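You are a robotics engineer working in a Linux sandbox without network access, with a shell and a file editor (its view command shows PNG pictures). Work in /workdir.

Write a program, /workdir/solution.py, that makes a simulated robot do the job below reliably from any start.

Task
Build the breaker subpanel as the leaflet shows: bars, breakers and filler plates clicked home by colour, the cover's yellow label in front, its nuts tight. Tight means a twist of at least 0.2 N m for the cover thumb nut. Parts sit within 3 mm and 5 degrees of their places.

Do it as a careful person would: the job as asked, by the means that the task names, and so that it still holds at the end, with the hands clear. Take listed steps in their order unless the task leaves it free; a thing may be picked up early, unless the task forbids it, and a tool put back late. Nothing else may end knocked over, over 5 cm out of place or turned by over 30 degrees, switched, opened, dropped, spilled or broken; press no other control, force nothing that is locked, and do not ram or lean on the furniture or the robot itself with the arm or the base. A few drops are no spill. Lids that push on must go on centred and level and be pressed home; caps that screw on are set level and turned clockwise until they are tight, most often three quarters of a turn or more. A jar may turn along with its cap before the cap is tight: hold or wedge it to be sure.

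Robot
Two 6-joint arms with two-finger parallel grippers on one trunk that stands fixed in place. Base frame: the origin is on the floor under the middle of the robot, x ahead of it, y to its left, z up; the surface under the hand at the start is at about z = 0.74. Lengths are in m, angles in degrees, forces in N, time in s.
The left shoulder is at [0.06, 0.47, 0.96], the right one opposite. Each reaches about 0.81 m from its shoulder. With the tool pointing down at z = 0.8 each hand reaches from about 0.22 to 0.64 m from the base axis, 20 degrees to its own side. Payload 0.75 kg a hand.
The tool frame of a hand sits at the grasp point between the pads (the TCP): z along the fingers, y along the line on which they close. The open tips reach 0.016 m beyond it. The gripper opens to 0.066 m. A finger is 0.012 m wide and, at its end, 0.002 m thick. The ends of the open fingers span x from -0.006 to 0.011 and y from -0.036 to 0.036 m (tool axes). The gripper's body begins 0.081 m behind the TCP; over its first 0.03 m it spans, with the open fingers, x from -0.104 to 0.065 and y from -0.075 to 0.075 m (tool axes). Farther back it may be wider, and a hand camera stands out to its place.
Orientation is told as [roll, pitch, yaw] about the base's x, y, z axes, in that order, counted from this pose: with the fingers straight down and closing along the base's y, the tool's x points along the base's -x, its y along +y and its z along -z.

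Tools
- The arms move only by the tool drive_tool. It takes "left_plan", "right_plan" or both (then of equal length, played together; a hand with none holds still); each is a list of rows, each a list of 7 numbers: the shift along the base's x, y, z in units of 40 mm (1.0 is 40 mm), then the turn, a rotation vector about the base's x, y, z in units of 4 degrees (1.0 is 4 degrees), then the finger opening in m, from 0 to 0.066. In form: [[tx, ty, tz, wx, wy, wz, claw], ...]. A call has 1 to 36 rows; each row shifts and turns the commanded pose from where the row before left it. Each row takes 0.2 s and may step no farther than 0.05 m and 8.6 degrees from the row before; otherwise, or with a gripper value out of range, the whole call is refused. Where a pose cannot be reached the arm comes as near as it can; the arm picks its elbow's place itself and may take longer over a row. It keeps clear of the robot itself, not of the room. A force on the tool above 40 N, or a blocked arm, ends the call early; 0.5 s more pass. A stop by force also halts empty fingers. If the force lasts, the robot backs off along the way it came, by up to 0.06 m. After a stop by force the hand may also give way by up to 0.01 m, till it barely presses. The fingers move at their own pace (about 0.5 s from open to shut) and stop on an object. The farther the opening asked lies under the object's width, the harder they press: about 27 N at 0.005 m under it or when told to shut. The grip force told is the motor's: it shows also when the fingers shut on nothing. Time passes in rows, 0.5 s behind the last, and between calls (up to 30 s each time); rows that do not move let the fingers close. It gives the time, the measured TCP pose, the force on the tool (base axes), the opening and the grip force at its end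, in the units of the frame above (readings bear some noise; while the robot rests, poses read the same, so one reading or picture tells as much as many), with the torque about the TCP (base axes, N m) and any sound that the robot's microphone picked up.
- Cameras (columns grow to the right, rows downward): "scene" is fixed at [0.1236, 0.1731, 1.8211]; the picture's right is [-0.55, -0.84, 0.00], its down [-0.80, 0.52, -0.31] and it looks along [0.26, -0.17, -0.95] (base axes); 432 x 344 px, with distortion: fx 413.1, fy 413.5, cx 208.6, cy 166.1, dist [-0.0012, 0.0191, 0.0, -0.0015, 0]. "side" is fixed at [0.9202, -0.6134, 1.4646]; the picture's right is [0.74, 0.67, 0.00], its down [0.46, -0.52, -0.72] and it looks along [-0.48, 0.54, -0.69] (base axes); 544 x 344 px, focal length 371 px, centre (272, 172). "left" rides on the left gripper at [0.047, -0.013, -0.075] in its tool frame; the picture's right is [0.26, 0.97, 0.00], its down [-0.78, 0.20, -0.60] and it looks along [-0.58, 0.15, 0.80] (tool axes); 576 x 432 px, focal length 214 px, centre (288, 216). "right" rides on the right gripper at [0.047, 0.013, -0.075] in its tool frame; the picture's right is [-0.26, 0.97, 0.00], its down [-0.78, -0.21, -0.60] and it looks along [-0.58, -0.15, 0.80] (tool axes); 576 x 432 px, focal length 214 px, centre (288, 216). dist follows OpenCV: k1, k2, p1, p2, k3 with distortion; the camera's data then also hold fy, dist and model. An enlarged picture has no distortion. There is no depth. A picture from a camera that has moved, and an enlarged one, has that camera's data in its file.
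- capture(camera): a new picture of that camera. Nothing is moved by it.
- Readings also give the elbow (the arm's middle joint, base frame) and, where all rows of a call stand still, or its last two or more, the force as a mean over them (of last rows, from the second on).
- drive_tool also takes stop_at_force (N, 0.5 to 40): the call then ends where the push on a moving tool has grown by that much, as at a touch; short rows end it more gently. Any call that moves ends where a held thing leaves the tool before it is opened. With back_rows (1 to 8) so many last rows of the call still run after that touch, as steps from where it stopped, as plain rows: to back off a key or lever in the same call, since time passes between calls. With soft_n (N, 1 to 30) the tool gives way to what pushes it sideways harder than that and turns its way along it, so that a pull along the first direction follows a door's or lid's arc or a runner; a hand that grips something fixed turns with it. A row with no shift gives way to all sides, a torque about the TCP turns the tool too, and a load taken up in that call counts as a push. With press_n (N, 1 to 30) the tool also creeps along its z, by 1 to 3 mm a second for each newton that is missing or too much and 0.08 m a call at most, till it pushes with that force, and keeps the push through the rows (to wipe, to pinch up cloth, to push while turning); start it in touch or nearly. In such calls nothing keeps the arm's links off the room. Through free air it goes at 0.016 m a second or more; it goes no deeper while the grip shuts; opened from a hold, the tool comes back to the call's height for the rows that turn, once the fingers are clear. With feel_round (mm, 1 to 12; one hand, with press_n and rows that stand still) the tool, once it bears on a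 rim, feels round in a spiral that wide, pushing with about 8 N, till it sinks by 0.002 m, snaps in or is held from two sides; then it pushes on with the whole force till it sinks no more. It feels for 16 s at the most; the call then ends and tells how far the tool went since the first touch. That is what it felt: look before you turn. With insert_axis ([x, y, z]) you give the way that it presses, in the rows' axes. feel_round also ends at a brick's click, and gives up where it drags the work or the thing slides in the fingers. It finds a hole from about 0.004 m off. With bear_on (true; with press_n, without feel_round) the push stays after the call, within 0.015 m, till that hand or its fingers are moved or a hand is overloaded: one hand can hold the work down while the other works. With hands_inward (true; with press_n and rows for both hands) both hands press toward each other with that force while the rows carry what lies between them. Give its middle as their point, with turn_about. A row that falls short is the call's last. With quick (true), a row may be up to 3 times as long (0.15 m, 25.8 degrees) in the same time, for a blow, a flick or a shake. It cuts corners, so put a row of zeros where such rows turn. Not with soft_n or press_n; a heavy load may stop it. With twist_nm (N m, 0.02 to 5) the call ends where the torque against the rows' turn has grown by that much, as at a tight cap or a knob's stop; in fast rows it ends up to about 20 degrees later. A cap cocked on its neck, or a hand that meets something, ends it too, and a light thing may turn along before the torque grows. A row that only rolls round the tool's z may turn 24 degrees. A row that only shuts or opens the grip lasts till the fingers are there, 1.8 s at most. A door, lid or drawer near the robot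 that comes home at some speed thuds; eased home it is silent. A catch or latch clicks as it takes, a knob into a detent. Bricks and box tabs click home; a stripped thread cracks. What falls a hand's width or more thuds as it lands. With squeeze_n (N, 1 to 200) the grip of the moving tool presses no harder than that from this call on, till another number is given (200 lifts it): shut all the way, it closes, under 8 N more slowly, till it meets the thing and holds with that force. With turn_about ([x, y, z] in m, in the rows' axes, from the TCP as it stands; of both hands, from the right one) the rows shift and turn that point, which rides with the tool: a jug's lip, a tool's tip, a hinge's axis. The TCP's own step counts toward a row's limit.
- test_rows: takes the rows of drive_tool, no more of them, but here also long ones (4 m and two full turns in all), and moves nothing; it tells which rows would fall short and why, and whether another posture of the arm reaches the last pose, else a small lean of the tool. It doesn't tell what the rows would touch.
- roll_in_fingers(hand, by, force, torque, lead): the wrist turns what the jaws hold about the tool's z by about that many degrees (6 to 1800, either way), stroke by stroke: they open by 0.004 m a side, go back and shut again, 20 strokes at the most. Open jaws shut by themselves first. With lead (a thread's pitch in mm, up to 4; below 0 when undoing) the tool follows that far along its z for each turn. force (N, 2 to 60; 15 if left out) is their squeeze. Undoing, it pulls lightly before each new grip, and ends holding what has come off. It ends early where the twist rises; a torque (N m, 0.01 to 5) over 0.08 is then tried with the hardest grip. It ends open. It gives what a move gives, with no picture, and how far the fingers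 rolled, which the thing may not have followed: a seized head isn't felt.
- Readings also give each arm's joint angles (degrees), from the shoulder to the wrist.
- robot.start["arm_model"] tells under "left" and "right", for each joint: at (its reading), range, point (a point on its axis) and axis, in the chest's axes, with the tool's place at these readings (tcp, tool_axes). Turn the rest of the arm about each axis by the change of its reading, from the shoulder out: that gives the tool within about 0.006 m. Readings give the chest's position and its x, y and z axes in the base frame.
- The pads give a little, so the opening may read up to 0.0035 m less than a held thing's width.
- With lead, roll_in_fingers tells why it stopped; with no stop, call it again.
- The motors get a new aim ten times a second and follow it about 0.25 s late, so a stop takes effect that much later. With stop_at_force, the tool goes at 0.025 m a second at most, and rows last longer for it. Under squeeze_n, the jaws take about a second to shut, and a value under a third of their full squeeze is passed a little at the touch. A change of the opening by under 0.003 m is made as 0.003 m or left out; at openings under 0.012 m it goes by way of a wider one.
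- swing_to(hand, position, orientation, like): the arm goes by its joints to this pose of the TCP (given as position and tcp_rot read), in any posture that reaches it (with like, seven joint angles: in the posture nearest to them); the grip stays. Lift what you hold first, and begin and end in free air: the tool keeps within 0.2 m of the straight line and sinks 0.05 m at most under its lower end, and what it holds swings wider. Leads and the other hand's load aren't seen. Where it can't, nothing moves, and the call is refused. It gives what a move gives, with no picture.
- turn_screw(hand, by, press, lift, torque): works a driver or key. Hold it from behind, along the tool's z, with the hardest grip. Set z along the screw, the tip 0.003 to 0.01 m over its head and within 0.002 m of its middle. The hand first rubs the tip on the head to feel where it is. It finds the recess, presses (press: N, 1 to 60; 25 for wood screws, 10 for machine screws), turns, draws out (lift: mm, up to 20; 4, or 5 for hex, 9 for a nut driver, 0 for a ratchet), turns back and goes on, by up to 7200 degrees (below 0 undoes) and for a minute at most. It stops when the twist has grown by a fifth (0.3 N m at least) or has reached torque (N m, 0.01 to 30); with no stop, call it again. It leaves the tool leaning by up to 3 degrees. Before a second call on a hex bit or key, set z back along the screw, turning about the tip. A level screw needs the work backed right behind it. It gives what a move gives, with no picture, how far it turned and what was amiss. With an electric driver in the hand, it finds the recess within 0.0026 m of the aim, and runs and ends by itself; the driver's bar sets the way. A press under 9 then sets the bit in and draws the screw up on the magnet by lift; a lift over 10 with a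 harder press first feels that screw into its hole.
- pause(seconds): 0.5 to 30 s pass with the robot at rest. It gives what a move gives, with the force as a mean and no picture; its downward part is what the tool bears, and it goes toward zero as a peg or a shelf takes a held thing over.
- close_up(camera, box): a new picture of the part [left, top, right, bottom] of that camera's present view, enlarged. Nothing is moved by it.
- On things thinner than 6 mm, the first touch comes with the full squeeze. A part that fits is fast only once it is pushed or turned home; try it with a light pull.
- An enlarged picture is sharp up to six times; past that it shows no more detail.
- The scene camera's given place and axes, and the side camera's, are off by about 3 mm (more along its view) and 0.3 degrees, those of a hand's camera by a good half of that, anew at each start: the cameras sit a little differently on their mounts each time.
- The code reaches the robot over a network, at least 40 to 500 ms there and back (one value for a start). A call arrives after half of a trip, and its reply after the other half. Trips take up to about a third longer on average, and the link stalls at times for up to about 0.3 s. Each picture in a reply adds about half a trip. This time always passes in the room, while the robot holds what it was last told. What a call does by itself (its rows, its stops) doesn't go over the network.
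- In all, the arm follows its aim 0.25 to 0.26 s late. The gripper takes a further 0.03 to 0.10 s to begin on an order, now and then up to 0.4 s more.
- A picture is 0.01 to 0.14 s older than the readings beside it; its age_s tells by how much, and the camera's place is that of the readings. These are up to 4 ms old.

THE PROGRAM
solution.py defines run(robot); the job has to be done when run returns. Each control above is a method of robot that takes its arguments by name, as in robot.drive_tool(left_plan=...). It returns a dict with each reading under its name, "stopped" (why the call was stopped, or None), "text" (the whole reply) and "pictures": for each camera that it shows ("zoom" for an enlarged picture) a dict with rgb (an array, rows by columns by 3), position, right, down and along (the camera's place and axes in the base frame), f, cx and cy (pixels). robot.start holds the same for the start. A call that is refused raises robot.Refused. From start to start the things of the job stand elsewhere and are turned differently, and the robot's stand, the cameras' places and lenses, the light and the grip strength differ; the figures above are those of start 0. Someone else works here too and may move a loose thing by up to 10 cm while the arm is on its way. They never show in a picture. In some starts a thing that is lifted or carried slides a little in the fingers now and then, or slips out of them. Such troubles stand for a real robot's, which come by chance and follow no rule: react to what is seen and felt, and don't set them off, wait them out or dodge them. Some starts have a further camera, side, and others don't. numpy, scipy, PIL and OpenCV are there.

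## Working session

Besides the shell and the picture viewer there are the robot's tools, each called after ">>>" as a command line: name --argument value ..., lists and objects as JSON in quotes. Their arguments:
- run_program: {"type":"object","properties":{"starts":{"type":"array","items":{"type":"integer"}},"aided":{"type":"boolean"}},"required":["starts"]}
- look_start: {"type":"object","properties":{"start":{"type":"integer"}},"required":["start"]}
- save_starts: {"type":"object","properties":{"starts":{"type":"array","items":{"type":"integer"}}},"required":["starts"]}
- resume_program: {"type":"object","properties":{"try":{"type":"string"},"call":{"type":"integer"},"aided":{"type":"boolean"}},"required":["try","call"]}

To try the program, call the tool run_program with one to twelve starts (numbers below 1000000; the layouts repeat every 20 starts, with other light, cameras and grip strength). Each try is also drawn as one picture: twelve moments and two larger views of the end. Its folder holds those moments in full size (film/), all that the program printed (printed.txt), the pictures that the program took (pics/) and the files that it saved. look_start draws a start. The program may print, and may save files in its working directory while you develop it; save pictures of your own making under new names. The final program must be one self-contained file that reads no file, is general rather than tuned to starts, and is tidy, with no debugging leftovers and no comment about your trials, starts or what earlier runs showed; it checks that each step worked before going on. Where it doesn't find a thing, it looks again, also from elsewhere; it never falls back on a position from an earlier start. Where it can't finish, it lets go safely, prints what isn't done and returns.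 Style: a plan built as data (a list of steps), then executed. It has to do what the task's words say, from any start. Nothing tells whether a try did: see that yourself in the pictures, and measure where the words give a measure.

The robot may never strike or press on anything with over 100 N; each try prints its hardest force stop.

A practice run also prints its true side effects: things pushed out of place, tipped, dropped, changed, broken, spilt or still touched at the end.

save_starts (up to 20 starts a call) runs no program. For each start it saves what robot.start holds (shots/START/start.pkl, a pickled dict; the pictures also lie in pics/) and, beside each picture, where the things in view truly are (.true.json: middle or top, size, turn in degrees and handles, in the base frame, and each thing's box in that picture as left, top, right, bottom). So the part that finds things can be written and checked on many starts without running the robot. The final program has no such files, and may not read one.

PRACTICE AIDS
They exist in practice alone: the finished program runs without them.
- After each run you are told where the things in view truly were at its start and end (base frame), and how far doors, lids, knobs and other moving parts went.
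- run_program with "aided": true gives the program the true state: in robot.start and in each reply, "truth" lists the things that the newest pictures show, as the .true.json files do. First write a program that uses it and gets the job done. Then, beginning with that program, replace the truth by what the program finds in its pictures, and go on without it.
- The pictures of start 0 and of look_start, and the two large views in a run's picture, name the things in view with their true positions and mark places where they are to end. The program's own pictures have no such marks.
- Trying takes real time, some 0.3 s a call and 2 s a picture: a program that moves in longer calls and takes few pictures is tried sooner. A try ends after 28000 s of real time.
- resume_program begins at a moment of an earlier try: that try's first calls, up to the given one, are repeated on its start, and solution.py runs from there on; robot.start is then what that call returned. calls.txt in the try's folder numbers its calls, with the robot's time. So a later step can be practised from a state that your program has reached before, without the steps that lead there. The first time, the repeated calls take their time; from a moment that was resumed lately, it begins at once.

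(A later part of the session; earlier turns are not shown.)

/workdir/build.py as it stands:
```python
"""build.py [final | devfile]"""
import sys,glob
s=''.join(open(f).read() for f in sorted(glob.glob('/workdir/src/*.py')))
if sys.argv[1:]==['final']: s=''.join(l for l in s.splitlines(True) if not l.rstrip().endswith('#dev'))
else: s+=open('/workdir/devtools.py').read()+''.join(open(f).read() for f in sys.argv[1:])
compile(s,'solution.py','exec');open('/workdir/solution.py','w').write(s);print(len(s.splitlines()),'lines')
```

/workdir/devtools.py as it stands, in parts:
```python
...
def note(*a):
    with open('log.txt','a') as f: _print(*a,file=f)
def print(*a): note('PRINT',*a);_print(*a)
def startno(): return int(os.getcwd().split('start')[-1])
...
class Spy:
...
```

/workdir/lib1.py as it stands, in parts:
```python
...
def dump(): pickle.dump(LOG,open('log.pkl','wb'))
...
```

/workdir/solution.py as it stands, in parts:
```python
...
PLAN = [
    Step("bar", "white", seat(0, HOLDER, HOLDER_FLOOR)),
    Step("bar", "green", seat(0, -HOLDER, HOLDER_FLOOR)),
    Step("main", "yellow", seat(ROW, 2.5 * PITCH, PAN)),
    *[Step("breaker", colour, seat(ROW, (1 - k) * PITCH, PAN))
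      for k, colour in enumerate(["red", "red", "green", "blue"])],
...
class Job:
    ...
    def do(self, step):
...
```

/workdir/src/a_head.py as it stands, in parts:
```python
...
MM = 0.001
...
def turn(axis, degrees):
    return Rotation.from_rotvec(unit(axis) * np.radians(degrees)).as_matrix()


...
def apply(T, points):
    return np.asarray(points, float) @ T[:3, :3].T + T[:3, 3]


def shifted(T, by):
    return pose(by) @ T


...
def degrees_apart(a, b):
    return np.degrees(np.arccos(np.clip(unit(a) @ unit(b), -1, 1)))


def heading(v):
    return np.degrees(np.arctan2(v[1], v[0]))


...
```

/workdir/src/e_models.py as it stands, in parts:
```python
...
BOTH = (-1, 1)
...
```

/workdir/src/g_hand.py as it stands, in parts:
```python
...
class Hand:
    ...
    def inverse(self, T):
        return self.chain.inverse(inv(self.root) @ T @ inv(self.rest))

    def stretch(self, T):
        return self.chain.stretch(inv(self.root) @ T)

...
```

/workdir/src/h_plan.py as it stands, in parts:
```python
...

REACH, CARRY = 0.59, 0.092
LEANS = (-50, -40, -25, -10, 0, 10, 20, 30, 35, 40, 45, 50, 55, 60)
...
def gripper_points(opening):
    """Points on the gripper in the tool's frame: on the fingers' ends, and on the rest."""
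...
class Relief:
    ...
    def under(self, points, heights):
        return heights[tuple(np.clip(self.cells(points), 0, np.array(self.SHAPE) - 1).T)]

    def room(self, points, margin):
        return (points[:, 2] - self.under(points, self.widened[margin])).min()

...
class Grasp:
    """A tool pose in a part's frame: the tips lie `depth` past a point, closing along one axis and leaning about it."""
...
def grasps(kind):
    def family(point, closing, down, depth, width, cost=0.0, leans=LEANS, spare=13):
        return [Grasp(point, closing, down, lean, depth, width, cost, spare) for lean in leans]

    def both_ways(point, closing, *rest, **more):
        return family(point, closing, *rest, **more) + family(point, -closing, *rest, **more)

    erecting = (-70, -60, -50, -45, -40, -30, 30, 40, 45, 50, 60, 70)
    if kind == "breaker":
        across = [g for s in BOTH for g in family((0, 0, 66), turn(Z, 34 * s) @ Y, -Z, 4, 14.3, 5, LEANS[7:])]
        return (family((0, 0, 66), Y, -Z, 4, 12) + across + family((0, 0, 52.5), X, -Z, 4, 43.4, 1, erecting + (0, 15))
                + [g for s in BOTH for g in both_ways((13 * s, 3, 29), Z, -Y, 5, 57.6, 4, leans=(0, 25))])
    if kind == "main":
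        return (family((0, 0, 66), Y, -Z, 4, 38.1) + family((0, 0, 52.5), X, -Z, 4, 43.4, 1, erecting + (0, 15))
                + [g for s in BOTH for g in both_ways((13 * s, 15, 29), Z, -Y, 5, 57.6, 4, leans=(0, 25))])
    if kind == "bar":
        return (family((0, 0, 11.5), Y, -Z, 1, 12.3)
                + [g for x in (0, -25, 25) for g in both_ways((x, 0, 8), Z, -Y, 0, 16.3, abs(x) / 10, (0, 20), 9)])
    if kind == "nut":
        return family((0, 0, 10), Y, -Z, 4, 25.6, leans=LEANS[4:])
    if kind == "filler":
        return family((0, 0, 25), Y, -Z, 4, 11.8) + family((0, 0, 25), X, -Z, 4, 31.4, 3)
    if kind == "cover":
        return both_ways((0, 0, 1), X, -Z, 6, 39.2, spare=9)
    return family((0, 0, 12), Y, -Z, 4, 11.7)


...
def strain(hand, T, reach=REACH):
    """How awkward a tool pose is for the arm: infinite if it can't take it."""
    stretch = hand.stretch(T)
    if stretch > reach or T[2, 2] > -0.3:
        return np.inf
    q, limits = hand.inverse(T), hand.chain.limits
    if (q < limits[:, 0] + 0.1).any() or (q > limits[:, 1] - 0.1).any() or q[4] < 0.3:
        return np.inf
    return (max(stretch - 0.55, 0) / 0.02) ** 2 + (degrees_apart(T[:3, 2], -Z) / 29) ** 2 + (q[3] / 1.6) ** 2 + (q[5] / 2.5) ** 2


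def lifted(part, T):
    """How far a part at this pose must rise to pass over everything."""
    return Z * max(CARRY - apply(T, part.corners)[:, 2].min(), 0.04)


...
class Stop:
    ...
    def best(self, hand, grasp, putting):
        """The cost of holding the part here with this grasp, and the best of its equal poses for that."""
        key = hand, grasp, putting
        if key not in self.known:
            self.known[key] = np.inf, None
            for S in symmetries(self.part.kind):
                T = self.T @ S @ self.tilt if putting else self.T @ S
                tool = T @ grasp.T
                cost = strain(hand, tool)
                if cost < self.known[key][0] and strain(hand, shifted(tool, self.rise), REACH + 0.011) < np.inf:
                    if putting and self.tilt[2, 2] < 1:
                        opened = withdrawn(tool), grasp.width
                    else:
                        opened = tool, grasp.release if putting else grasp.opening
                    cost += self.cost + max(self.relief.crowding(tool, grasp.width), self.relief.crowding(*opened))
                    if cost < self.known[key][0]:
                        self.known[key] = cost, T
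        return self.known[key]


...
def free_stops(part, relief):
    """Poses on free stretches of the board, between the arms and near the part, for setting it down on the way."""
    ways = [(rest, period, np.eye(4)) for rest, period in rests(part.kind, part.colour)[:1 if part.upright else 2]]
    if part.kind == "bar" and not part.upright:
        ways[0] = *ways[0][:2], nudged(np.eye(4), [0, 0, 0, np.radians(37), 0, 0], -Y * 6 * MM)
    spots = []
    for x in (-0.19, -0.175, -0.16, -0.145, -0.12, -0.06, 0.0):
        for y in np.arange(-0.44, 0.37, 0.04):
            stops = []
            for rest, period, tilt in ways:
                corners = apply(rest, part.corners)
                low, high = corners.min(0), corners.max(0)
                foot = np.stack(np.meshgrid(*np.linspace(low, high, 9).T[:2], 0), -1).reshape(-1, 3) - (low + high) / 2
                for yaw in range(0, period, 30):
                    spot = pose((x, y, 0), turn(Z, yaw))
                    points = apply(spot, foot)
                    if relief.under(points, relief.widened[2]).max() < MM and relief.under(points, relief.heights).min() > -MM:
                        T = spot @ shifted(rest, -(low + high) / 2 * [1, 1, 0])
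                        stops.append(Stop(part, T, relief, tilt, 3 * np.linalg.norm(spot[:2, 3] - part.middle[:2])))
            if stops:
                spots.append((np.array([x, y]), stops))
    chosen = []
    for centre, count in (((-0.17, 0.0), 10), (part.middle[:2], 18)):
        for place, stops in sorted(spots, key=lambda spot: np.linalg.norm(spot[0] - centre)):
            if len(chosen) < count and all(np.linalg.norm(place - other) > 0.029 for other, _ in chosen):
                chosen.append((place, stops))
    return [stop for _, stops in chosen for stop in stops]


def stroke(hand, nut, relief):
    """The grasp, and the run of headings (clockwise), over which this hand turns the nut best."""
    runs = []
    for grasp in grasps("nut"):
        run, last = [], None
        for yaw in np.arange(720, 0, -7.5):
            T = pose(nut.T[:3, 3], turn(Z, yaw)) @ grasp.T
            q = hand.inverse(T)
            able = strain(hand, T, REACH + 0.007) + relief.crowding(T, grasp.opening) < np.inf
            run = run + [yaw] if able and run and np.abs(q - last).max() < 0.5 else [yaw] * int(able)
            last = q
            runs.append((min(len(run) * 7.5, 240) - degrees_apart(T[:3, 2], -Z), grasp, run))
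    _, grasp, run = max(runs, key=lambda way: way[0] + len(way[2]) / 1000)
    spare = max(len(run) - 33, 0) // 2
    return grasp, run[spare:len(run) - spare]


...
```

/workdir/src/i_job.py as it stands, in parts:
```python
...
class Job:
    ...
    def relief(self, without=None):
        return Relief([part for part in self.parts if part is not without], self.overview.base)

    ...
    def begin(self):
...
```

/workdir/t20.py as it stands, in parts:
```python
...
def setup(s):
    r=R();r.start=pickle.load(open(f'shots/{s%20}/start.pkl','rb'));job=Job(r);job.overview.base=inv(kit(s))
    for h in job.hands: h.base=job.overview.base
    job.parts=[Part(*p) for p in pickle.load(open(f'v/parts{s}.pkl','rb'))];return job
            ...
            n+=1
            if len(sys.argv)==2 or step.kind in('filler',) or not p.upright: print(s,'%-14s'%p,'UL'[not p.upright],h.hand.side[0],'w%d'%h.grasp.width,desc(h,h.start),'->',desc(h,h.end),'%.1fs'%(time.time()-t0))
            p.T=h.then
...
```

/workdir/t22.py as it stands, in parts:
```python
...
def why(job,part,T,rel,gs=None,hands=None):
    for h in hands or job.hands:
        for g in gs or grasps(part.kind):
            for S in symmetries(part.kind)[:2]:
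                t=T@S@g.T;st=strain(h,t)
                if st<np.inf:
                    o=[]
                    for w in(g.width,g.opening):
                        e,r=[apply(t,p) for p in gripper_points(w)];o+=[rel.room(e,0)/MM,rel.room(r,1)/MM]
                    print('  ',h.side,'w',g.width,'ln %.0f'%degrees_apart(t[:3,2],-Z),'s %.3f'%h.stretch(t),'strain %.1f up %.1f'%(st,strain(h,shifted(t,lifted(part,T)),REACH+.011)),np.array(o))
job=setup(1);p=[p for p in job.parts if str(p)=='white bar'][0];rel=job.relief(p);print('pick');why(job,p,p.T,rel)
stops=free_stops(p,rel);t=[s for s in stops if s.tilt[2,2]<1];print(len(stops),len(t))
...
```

```bash
cd /workdir && python3 - <<'E'
s=open('t22.py').read()
i=s.index("job=setup(1)")
s=s[:i].replace("for w in(g.width,g.opening):","for w in(g.width,g.release,g.opening):")+'''
job=setup(0);p=[p for p in job.parts if str(p)=='green bar'][0];rel=job.relief(p);print('pick',p.middle/MM,heading(p.T[:3,0]));why(job,p,p.T,rel,grasps('bar')[14:18],job.hands[1:])
stops=free_stops(p,rel);t=[s for s in stops if s.tilt[2,2]<1];print(len(stops),len(t),[(np.round(s.T[:2,3]/MM).tolist(),round(heading(s.T[:3,0]))) for s in t])
for s in t[:2]: print(s.T[:3,3]/MM);why(job,p,s.T@s.tilt,rel,grasps('bar')[14:18])
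job=setup(1)
for st in PLAN[:3]:
    p=[p for p in job.parts if (p.kind,p.colour)==st[:2]][0];p.T=st.place;p.home=True
p=[p for p in job.parts if str(p)=='red breaker'][0];print('red');why(job,p,PLAN[3].place,job.relief(p))
for st in PLAN[3:18]:
    p=[p for p in job.parts if (p.kind,p.colour)==st[:2] and not p.home][0];p.T=st.place;p.home=True
p=[p for p in job.parts if p.kind=='filler'][0];print('filler');why(job,p,PLAN[18].place,job.relief(p))
'''
open('t22.py','w').write(s)
E
python3 t22.py
```

```text
pick [-163.9  -26.5    6.0] 62.957037855873
   right w 16.3 ln 0 s 0.525 strain 0.0 up 0.0 [ 6.0 46.4  6.0 46.4  6.0 46.4]
   right w 16.3 ln 20 s 0.451 strain 0.5 up 0.5 [ 4.1 38.7  4.1 38.7  4.1 38.7]
43 17 [([-175.0, -0.0], 120), ([-145.0, -0.0], 90), ([-175.0, -40.0], 60), ([-175.0, -40.0], 90), ([-175.0, -40.0], 120), ([-145.0, 40.0], 90), ([-145.0, -40.0], 90), ([-175.0, -80.0], 60), ([-175.0, -80.0], 90), ([-175.0, -80.0], 120), ([-145.0, 80.0], 90), ([-145.0, -80.0], 90), ([-160.0, -120.0], 120), ([-145.0, -160.0], 90), ([-145.0, -200.0], 90), ([-145.0, -240.0], 90), ([-145.0, -280.0], 90)]
[-175.0   -0.0    0.0]
   left w 16.3 ln 56 s 0.495 strain 4.3 up 4.2 [  0.4 -85.1  -2.0 -85.1  -3.2 -85.1]
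   left w 16.3 ln 53 s 0.560 strain 4.9 up 4.9 [  1.5 -75.6  -0.9 -75.6  -2.1 -75.6]
   right w 16.3 ln 53 s 0.411 strain 5.5 up 5.4 [  1.5 -75.6  -0.9 -75.6  -2.1 -75.6]
   right w 16.3 ln 56 s 0.472 strain 5.5 up 5.6 [  0.4 -85.1  -2.0 -85.1  -3.2 -85.1]
   right w 16.3 ln 53 s 0.415 strain 4.8 up 4.3 [  1.5 -75.6  -0.9 -75.6  -2.1 -75.6]
   right w 16.3 ln 56 s 0.377 strain 7.2 up 6.7 [  0.4 -57.5  -2.0 -57.5  -3.2 -57.5]
[-145.0   -0.0    0.0]
   left w 16.3 ln 53 s 0.488 strain 4.0 up 3.8 [  1.5 -57.6  -0.9 -57.6  -2.1 -57.6]
   left w 16.3 ln 56 s 0.421 strain 5.2 up 4.7 [  0.4 -61.1  -2.0 -61.1  -3.2 -61.1]
   left w 16.3 ln 53 s 0.482 strain 5.0 up 5.0 [  1.5 -57.6  -0.9 -57.6  -2.1 -57.6]
   left w 16.3 ln 56 s 0.556 strain 5.4 up inf [  0.4 -61.1  -2.0 -61.1  -3.2 -61.1]
   right w 16.3 ln 53 s 0.492 strain 5.0 up 5.0 [  1.5 -57.6  -0.9 -57.6  -2.1 -57.6]
   right w 16.3 ln 53 s 0.497 strain 3.9 up 3.8 [  1.5 -57.6  -0.9 -57.6  -2.1 -57.6]
   right w 16.3 ln 56 s 0.431 strain 5.1 up 4.7 [  0.4 -61.1  -2.0 -61.1  -3.2 -61.1]
red
   left w 14.3 ln 40 s 0.589 strain 5.8 up 8.0 [ 0.4 25.9 -2.7 25.9 -5.7 20.8]
   left w 14.3 ln 45 s 0.575 strain 4.0 up 5.2 [-0.9 22.9 -3.5 22.9 -6.2 22.9]
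   left w 14.3 ln 50 s 0.562 strain 3.4 up 3.9 [-2.1 19.6 -4.4 19.6 -4.4 19.6]
filler
   right w 11.8 ln 50 s 0.570 strain 4.8 up 5.0 [ 4.0 18.4 -0.4 18.4 -0.6 18.4]
   right w 11.8 ln 40 s 0.589 strain 6.6 up 7.3 [ 5.8 33.8 -0.2 33.8 -0.4 33.8]
   right w 11.8 ln 45 s 0.582 strain 5.4 up 5.8 [ 5.1 19.2 -0.3 19.2 -0.6 19.2]
   right w 11.8 ln 50 s 0.573 strain 4.8 up 5.0 [ 4.2 10.2 -0.4 10.2 -0.6 10.2]
   right w 11.8 ln 55 s 0.564 strain 4.9 up 4.9 [ 3.3  1.2 -0.4  1.2 -0.6  1.2]
   right w 11.8 ln 60 s 0.558 strain 5.5 up 5.4 [ 2.5 -7.7 -0.4 -7.7 -1.1 -7.7]
```

```bash
cd /workdir && python3 - <<'E'
def sub(a,b):
    global s
    assert a in s,a;s=s.replace(a,b,1)
s=open('src/h_plan.py').read()
sub("REACH, CARRY = 0.59, 0.092","REACH, FULL_REACH, CARRY = 0.596, 0.603, 0.092")
sub("REACH + 0.011","FULL_REACH");sub("T, REACH + 0.007)","T)")
sub("family((0, 0, 25), Y, -Z, 4, 11.8) + family((0, 0, 25), X, -Z, 4, 31.4, 3)","family((0, 0, 26), Y, -Z, 4, 11.8) + family((0, 0, 26), X, -Z, 4, 31.4, 3)")
sub('''                    points = apply(spot, foot)
                    if relief.under(points, relief.widened[2]).max() < MM and relief.under(points, relief.heights).min() > -MM:
''','''                    free = relief.under(apply(spot, foot), relief.widened[2]).max() < MM
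                    if free and relief.under(apply(spot, foot * 0.6), relief.heights).min() > -MM:
''')
open('src/h_plan.py','w').write(s)
E
sed -i "s/or step.kind in('filler',) or not p.upright/or (step.kind=='filler' and step.place[0,3]>0) or (p.kind=='bar' and not p.upright) or h.hand.stretch(h.end@h.grasp.T)>.58/" t20.py
(timeout 550 python3 t20.py 0 1 2  > v/a.txt 2>&1 & timeout 550 python3 t20.py 6 7 5 > v/b.txt 2>&1; wait; cat v/a.txt v/b.txt | grep -v "stroke ")
```

```text
0 green bar      L l w16 (-171, -22) ln 0 s0.557 q   0  67 -124 -> (-175, -41) ln53 s0.431 q-108  30   46 1.4s
0 green breaker  U l w12 (-154, 365) ln50 s0.451 q  -9  95   -9 -> (  43, -26) ln50 s0.580 q  52  54   97 0.1s
0 orange filler  U r w11 (-174,-445) ln25 s0.348 q   2  60    3 -> (  43, -78) ln24 s0.553 q -21  55 -124 0.1s
0 hops 24 16s
1 white bar      L l w16 (-160,  95) ln 0 s0.530 q   0  62   48 -> (-188, 160) ln53 s0.443 q  63  63  -46 0.7s
1 NO WAY red breaker [43.0 26.2]
1 red breaker    U r w14 (-175,  79) ln50 s0.516 q -63  25   82 -> (  43,   0) ln50 s0.586 q -12  26   15 3.4s
1 green breaker  U l w12 (-154, 365) ln40 s0.524 q  -7 100   -9 -> ( -43,   0) ln39 s0.582 q  38  56  111 0.1s
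1 orange filler  U r w11 (-174,-447) ln39 s0.494 q   2  91    2 -> (  43, -78) ln39 s0.589 q -33  52 -123 0.1s
1 hops 27 44s
2 orange filler  U r w11 (-174,-447) ln40 s0.450 q   6  84    7 -> (  43, -78) ln39 s0.590 q -35  56 -116 0.1s
2 hops 23 12s
6 green bar      L l w16 (-170, -28) ln 0 s0.550 q   0  66   93 -> (-175, -41) ln53 s0.432 q-108  30   46 1.8s
6 green breaker  U l w12 (-154, 364) ln49 s0.451 q  -9  95   -9 -> (  43, -26) ln50 s0.580 q  52  54   97 0.1s
6 orange filler  U r w11 (-174,-446) ln25 s0.349 q   2  60    3 -> (  43, -78) ln24 s0.553 q -21  55 -124 0.1s
6 hops 24 17s
7 white bar      L l w16 (-186, 128) ln 0 s0.415 q   0  44   12 -> (-173, 120) ln53 s0.419 q  62  63  -51 0.8s
7 green bar      L l w16 (-181,  19) ln 0 s0.489 q   0  55  -70 -> (-173,   0) ln53 s0.531 q  53  76  -36 1.5s
7 orange filler  U r w11 (-174,-446) ln40 s0.451 q   6  84    7 -> (  43, -78) ln39 s0.590 q -35  56 -116 0.1s
7 hops 23 11s
5 white bar      L l w16 (-180, 104) ln 0 s0.507 q   0  57  167 -> (-173,  80) ln53 s0.550 q  52  79  -33 0.7s
5 green bar      L r w16 (-148, -32) ln 0 s0.506 q   0  57  112 -> (-173, -40) ln53 s0.503 q -55  73   40 1.2s
5 yellow main    U l w38 (-175, 239) ln39 s0.547 q  -5 105   -8 -> (  43,  65) ln39 s0.593 q  35  57  117 0.0s
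5 orange filler  U r w11 (-175,-447) ln25 s0.398 q  -1  66   -2 -> (  43, -78) ln24 s0.556 q -19  54 -132 0.1s
5 hops 31 38s
```

```bash
cd /workdir && cat > t23.py <<'E'
exec(open('/workdir/t20.py').read().split("if __name__")[0])
job=setup(1)
for st in PLAN[:3]:
    p=[p for p in job.parts if (p.kind,p.colour)==st[:2]][0];p.T=st.place;p.home=True
p=[p for p in job.parts if str(p)=='red breaker'][0];rel=job.relief(p);T=PLAN[3].place
for h,sg in zip(job.hands,(-1,1)):
  for a in(0,12,20,27,34,42):
    for lean in(40,45,50,55,60,65):
        w=11.9*np.cos(np.radians(a))+7.8*np.sin(np.radians(a))
        g=Grasp((0,0,66),turn(Z,a*sg)@Y,-Z,lean,4,w,0,13);t=T@g.T
        o=[]
        for w in(g.width,g.width+4,g.release):
            e,r=[apply(t,p) for p in gripper_points(w)];o+=[rel.room(e,0)/MM,rel.room(r,1)/MM]
        if h.stretch(t)<.6: print(h.side,a,lean,'s %.3f up %.3f'%(h.stretch(t),h.stretch(shifted(t,lifted(p,T)))),np.degrees(h.inverse(t)),np.array(o))
E
python3 t23.py
```

```text
left 0 55 s 0.595 up 0.599 [-47.5  68.6  33.1  53.3  48.9 -73.5] [ 5.3 34.5  3.5 34.5  1.6 34.5]
left 0 60 s 0.588 up 0.591 [-48.2  67.3  38.7  63.5  46.2 -83.5] [ 4.5 31.1  3.1 31.1  1.6 31.1]
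left 0 65 s 0.584 up 0.584 [-48.9  67.1  42.4  73.7  45.3 -93.3] [ 3.7 27.6  2.7 27.6  1.7 27.6]
left 12 45 s 0.592 up 0.601 [-43.6  64.8  35.3  32.1  44.2 -47.7] [ 4.4 28.8  4.1 28.8  1.7 28.8]
left 12 50 s 0.581 up 0.588 [-44.2  61.8  43.9  42.6  37.1 -58.4] [ 3.9 31.9  3.7 31.9  1.6 31.9]
left 12 55 s 0.572 up 0.576 [-44.8  60.3  49.8  55.8  32.5 -71.5] [ 3.5 29.4  3.2 29.4  1.6 29.4]
left 12 60 s 0.564 up 0.566 [-45.4  59.7  54.2  71.1  30.3 -86.6] [ 3.1 26.9  2.8 26.9  1.6 26.9]
left 12 65 s 0.557 up 0.558 [ -45.9   59.8   57.4   86.5   30.4 -101.7] [ 2.7 27.3  2.5 27.3  1.7 27.3]
left 20 40 s 0.597 up 0.606 [-41.3  65.6  31.2  18.7  46.7 -29.7] [ 3.4 26.3 -2.7 26.1 -2.7 26.1]
left 20 45 s 0.583 up 0.592 [-41.8  61.1  42.6  26.3  36.3 -37.5] [ 2.5 23.2 -3.5 23.2 -3.5 23.2]
left 20 50 s 0.571 up 0.578 [-42.2  58.7  50.2  37.4  28.5 -48.6] [ 3.9 25.8 -4.4 25.8 -4.4 25.8]
left 20 55 s 0.561 up 0.565 [-42.7  57.4  55.8  53.9  23.0 -65.1] [ 3.5 22.8 -5.3 22.8 -5.3 22.8]
left 20 60 s 0.552 up 0.554 [-43.1  56.9  60.0  75.9  20.5 -87.1] [ 3.1 20.1 -0.6 19.8 -6.1 19.8]
left 20 65 s 0.545 up 0.545 [ -43.5   57.1   63.2   98.5   21.4 -109.5] [ 2.7 16.9 -1.6 16.9 -6.9 16.9]
left 27 40 s 0.592 up 0.602 [-39.8  63.3  35.9  12.2  42.2 -19.0] [ 0.4 26.0 -2.7 26.0 -2.7 26.0]
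left 27 45 s 0.578 up 0.586 [-40.1  59.3  46.2  17.9  31.5 -24.7] [-0.9 22.9 -3.5 22.9 -3.5 22.9]
left 27 50 s 0.565 up 0.572 [-40.4  57.1  53.4  27.4  22.6 -34.3] [-2.1 19.7 -4.4 19.7 -4.4 19.7]
left 27 55 s 0.554 up 0.559 [-40.6  55.8  58.9  45.9  15.6 -52.7] [-3.4 16.3 -5.3 16.3 -5.3 16.3]
left 27 60 s 0.545 up 0.547 [-40.9  55.4  63.2  79.7  12.2 -86.5] [-4.6 12.9 -6.1 12.9 -6.1 12.9]
left 27 65 s 0.537 up 0.537 [ -41.1   55.6   66.3  115.6   14.2 -122.3] [-5.9  9.7 -6.9  9.5 -6.9  9.5]
left 34 40 s 0.589 up 0.599 [-38.2  62.3  37.9   4.2  39.9  -6.5] [ 0.4 25.9 -2.7 25.9 -2.7 25.9]
left 34 45 s 0.575 up 0.584 [-38.3  58.5  47.8   6.3  28.9  -8.6] [-0.9 22.9 -3.5 22.9 -3.5 22.9]
left 34 50 s 0.562 up 0.569 [-38.4  56.3  55.0  10.4  19.1 -12.7] [-2.1 19.6 -4.4 19.6 -4.4 19.6]
left 34 55 s 0.551 up 0.556 [-38.5  55.1  60.4  21.2  10.2 -23.5] [-3.4 16.3 -5.3 16.3 -5.3 16.3]
left 34 60 s 0.541 up 0.544 [-38.6  54.6  64.7  79.1   4.0 -81.4] [-4.6 12.9 -6.1 12.9 -6.1 12.9]
left 34 65 s 0.533 up 0.534 [ -38.7   54.8   67.9  150.9    8.7 -153.2] [-5.9  9.4 -6.9  9.4 -6.9  9.4]
left 42 40 s 0.590 up 0.600 [-36.4  62.4  37.8  -5.6  40.2   8.6] [ 0.4 20.8 -2.7 20.8 -2.7 15.7]
left 42 45 s 0.575 up 0.584 [-36.3  58.6  47.7  -8.3  29.1  11.4] [-0.9 18.2 -3.5 18.2 -3.5 18.2]
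left 42 50 s 0.563 up 0.569 [-36.1  56.4  54.8 -13.6  19.4  16.6] [-2.1 19.6 -4.4 15.4 -4.4 15.4]
left 42 55 s 0.551 up 0.556 [-36.0  55.1  60.3 -27.0  10.8  30.0] [-3.4 16.3 -5.3 12.5 -5.3 12.5]
left 42 60 s 0.541 up 0.544 [-35.9  54.7  64.5 -80.3   5.3  83.3] [-4.6 12.9 -6.1 12.9 -6.1  9.5]
left 42 65 s 0.534 up 0.534 [ -35.8   54.9   67.7 -143.1    9.4  146.0] [-5.9  9.4 -5.9  9.4 -6.9  9.4]
right 20 60 s 0.596 up 0.599 [ 47.5  70.7  31.7 -51.1  30.9  61.3] [14.9 44.2  4.0 44.2  1.6 44.2]
right 20 65 s 0.589 up 0.590 [ 47.9  69.2  38.1 -68.6  27.1  78.9] [18.4 35.3  4.2 35.3  1.7 35.3]
right 27 55 s 0.597 up 0.601 [ 45.2  69.6  31.1 -31.4  29.5  38.7] [10.6 53.1  6.1 47.5  3.9 47.5]
right 27 60 s 0.588 up 0.590 [ 45.5  66.9  39.5 -48.0  21.7  55.4] [11.2 44.2  6.4 44.2  1.6 44.2]
right 27 65 s 0.580 up 0.580 [ 45.8  65.9  44.8 -72.5  17.8  79.8] [53.3 35.3  4.2 35.3  1.7 35.3]
right 34 55 s 0.592 up 0.596 [ 43.3  67.2  35.9 -19.3  23.4  23.2] [10.6 53.1  6.1 53.1  3.9 53.1]
right 34 60 s 0.582 up 0.585 [ 43.4  65.0  43.4 -34.6  14.4  38.5] [11.2 44.2  6.4 44.2  4.0 44.2]
right 34 65 s 0.574 up 0.575 [ 43.6  64.2  48.3 -72.3   9.1  76.1] [11.7 35.3  6.7 35.3  4.2 35.3]
right 42 55 s 0.590 up 0.595 [40.9 66.4 37.4  2.4 21.2 -2.8] [10.6 53.1  8.4 53.1  6.1 53.1]
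right 42 60 s 0.580 up 0.583 [40.9 64.4 44.6  4.9 11.0 -5.3] [52.7 44.2  8.8 44.2  6.4 44.2]
right 42 65 s 0.572 up 0.573 [ 40.9  63.7  49.4  27.6   2.1 -28.0] [52.3 35.3  9.2 35.3  6.7 35.3]
```

```bash
cd /workdir && python3 - <<'E'
def sub(a,b):
    global s
    assert a in s,a;s=s.replace(a,b,1)
s=open('src/h_plan.py').read()
sub('''    if (q < limits[:, 0] + 0.1).any() or (q > limits[:, 1] - 0.1).any() or q[4] < 0.3:
        return np.inf
    return (max(stretch - 0.55, 0) / 0.02) ** 2 + (degrees_apart(T[:3, 2], -Z) / 29) ** 2 + (q[3] / 1.6) ** 2 + (q[5] / 2.5) ** 2
''','''    spare = np.degrees(np.minimum(q - limits[:, 0], limits[:, 1] - q)).min()
    if spare < 2.3 or q[4] < 0.3:
        return np.inf
    return np.sum(np.square([max(stretch - 0.55, 0) / 0.02, max(8 - spare, 0) / 4, degrees_apart(T[:3, 2], -Z) / 29,
                             q[3] / 1.6, q[5] / 2.5]))
''')
sub('''        across = [g for s in BOTH for g in family((0, 0, 66), turn(Z, 34 * s) @ Y, -Z, 4, 14.3, 5, LEANS[7:])]
''','''        across = [g for s in BOTH for angle, width in ((14, 13.4), (34, 14.3))
                  for g in family((0, 0, 66), turn(Z, angle * s) @ Y, -Z, 4, width, 5, LEANS[7:])]
''')
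open('src/h_plan.py','w').write(s)
E
cat > dev1.py <<'E'
def run(robot):
    s=startno();job=Job(Spy(robot))
    try:
        job.begin()
        for step in PLAN:
            if not job.do(step):
                print('Not done',step[:2])
                if step.kind=='cover': break
            pickle.dump([(p.kind,p.colour,p.T,p.home) for p in job.parts],open('parts.pkl','wb'))
    except Exception: note(traceback.format_exc())
E
timeout 500 python3 t20.py 1 | cut -c1-150; python3 build.py dev1.py
```

```text
1 white bar      L l w16 (-160,  95) ln 0 s0.530 q   0  62   48 -> (-188, 160) ln53 s0.443 q  63  63  -46 0.8s
1 white bar      U l w12 (-190, 159) ln24 s0.546 q   6  87   13 -> (   0, 121) ln24 s0.556 q  19  50  131 0.0s
1 green bar      U r w12 (-169, -45) ln29 s0.485 q  38  36  -75 -> (   0,-121) ln29 s0.554 q -26  46   54 0.0s
1 yellow main    U l w38 (-154, 227) ln49 s0.318 q 102  35   38 -> (  43,  65) ln50 s0.572 q  51  43  105 0.1s
1 red breaker    U l w12 ( -42, 245) ln59 s0.378 q 122  36 -148 -> (  43,  26) ln59 s0.588 q  63  46  -83 4.9s
1 red breaker    U l w12 ( -42, 365) ln 0 s0.505 q   0  64  -11 -> (-175,  79) ln 0 s0.530 q   0  68  -47 4.3s
1 red breaker    U r w14 (-175,  79) ln50 s0.516 q -63  25   82 -> (  43,   0) ln50 s0.586 q -12  26   15 4.9s
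1 green breaker  U l w12 (  69, 245) ln29 s0.545 q  17  41  -34 -> (-175,  39) ln29 s0.460 q  25  28  -44 4.6s
1 green breaker  U r w14 (-175,  39) ln50 s0.541 q -58  54   97 -> (  43, -26) ln50 s0.569 q -11  20   13 0.1s
1 blue breaker   U l w12 ( -42, 185) ln 9 s0.537 q   6  60  -34 -> (-175,  79) ln 9 s0.506 q   9  57  -54 4.2s
1 blue breaker   U r w14 (-175,  79) ln45 s0.527 q -47  28   65 -> (  43, -52) ln45 s0.565 q  -4  26    6 0.2s
1 blue breaker   U l w12 (  69, 365) ln29 s0.508 q  10  32  -18 -> ( -43,  78) ln29 s0.547 q  27  51  -58 0.2s
1 red breaker    U l w12 (  69, 305) ln29 s0.524 q  15  36  -27 -> ( -43,  52) ln29 s0.566 q  26  55  -58 0.1s
1 blue breaker   U l w12 (  69, 185) ln39 s0.544 q  34  35  -54 -> ( -43,  26) ln39 s0.564 q  39  51  -70 0.1s
1 green breaker  U l w12 (-154, 365) ln40 s0.524 q  -7 100   -9 -> ( -43,   0) ln39 s0.582 q  38  56  111 0.1s
1 red breaker    L l w43 (-168, 335) ln20 s0.465 q  15  65   36 -> (-145,  97) ln19 s0.511 q  23  58   79 4.6s
1 red breaker    L r w43 (-145,  97) ln39 s0.530 q -45  30   69 -> ( -43, -26) ln50 s0.564 q  56  52   90 0.1s
1 blue breaker   U l w12 ( -42, 305) ln 0 s0.521 q   0  66  -17 -> (-175,  79) ln 0 s0.529 q   0  68   72 4.4s
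1 blue breaker   U r w12 (-175,  79) ln34 s0.541 q   3  31   -5 -> ( -43, -52) ln34 s0.562 q -32  52   64 0.1s
1 steel cover    U r w39 (  -5,-319) ln39 s0.527 q  45  63   67 -> ( -33, -48) ln39 s0.576 q  40  59  103 0.1s
1 silver nut     U r w25 (-173,-275) ln10 s0.375 q   0  29   -1 -> ( -89,-134) ln 9 s0.528 q   1  57   -8 0.4s
1    nut [ -89.0 -134.0] right stroke 240.0 lean 0
1 silver nut     U l w25 (-173,-159) ln44 s0.574 q   1  21   -1 -> ( -89, 134) ln45 s0.550 q  45  78 -112 0.2s
1    nut [-89.0 134.0] left stroke 247.5 lean 0
1 silver nut     U r w25 (-173,-217) ln45 s0.513 q -34  84  140 -> (  89,-134) ln45 s0.560 q   2  23   -3 0.2s
1    nut [  89.0 -134.0] right stroke 67.5 lean 45
1 silver nut     U r w25 (-165,-339) ln 0 s0.392 q   0  41    5 -> (-145, -80) ln 0 s0.554 q   0  67   30 1.9s
1 silver nut     U l w25 (-145, -80) ln39 s0.536 q -13  18   17 -> (  89, 134) ln39 s0.569 q  -2  31    4 0.1s
1    nut [ 89.0 134.0] left stroke 75.0 lean 45
1 orange filler  U r w11 (-174,-447) ln39 s0.494 q   2  91    2 -> (  43, -78) ln39 s0.589 q -33  52 -123 0.1s
1 orange filler  U r w11 (-174,-392) ln25 s0.455 q   4  73    8 -> ( -43, -78) ln24 s0.563 q -20  57 -126 0.1s
1 hops 27 38s
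1687 lines
```

```bash
cd /workdir; ls; wc -l src/*.py solution.py
```

```text
__pycache__
ba.py
ba1.pkl
ba2.pkl
build.py
cal15.pkl
cal16.pkl
cal19.pkl
cal3.pkl
dev1.py
dev2.py
devtools.py
dv.py
lib0.py
lib1.py
lib2.py
lib3.py
mont.py
o1.txt
o15.txt
o16.txt
o19.txt
o2.txt
o3.txt
pics
pm.py
pm2.py
runs
shots
show.py
solution.py
src
start0
survey.py
t1.py
t10.py
t11.py
t12.py
t13.py
t14.py
t15.py
t16.py
t17.py
t17.sh
t18.py
t19.py
t2.py
t20.py
t21.py
t22.py
t23.py
t3.py
t4.py
t5.py
t6.py
t7.py
t8.py
t9.py
v
    78 src/a_head.py
    79 src/b_solids.py
   205 src/c_vision.py
    65 src/d_chain.py
   149 src/e_models.py
   196 src/f_survey.py
   265 src/g_hand.py
   227 src/h_plan.py
   379 src/i_job.py
  1687 solution.py
  3330 total
```

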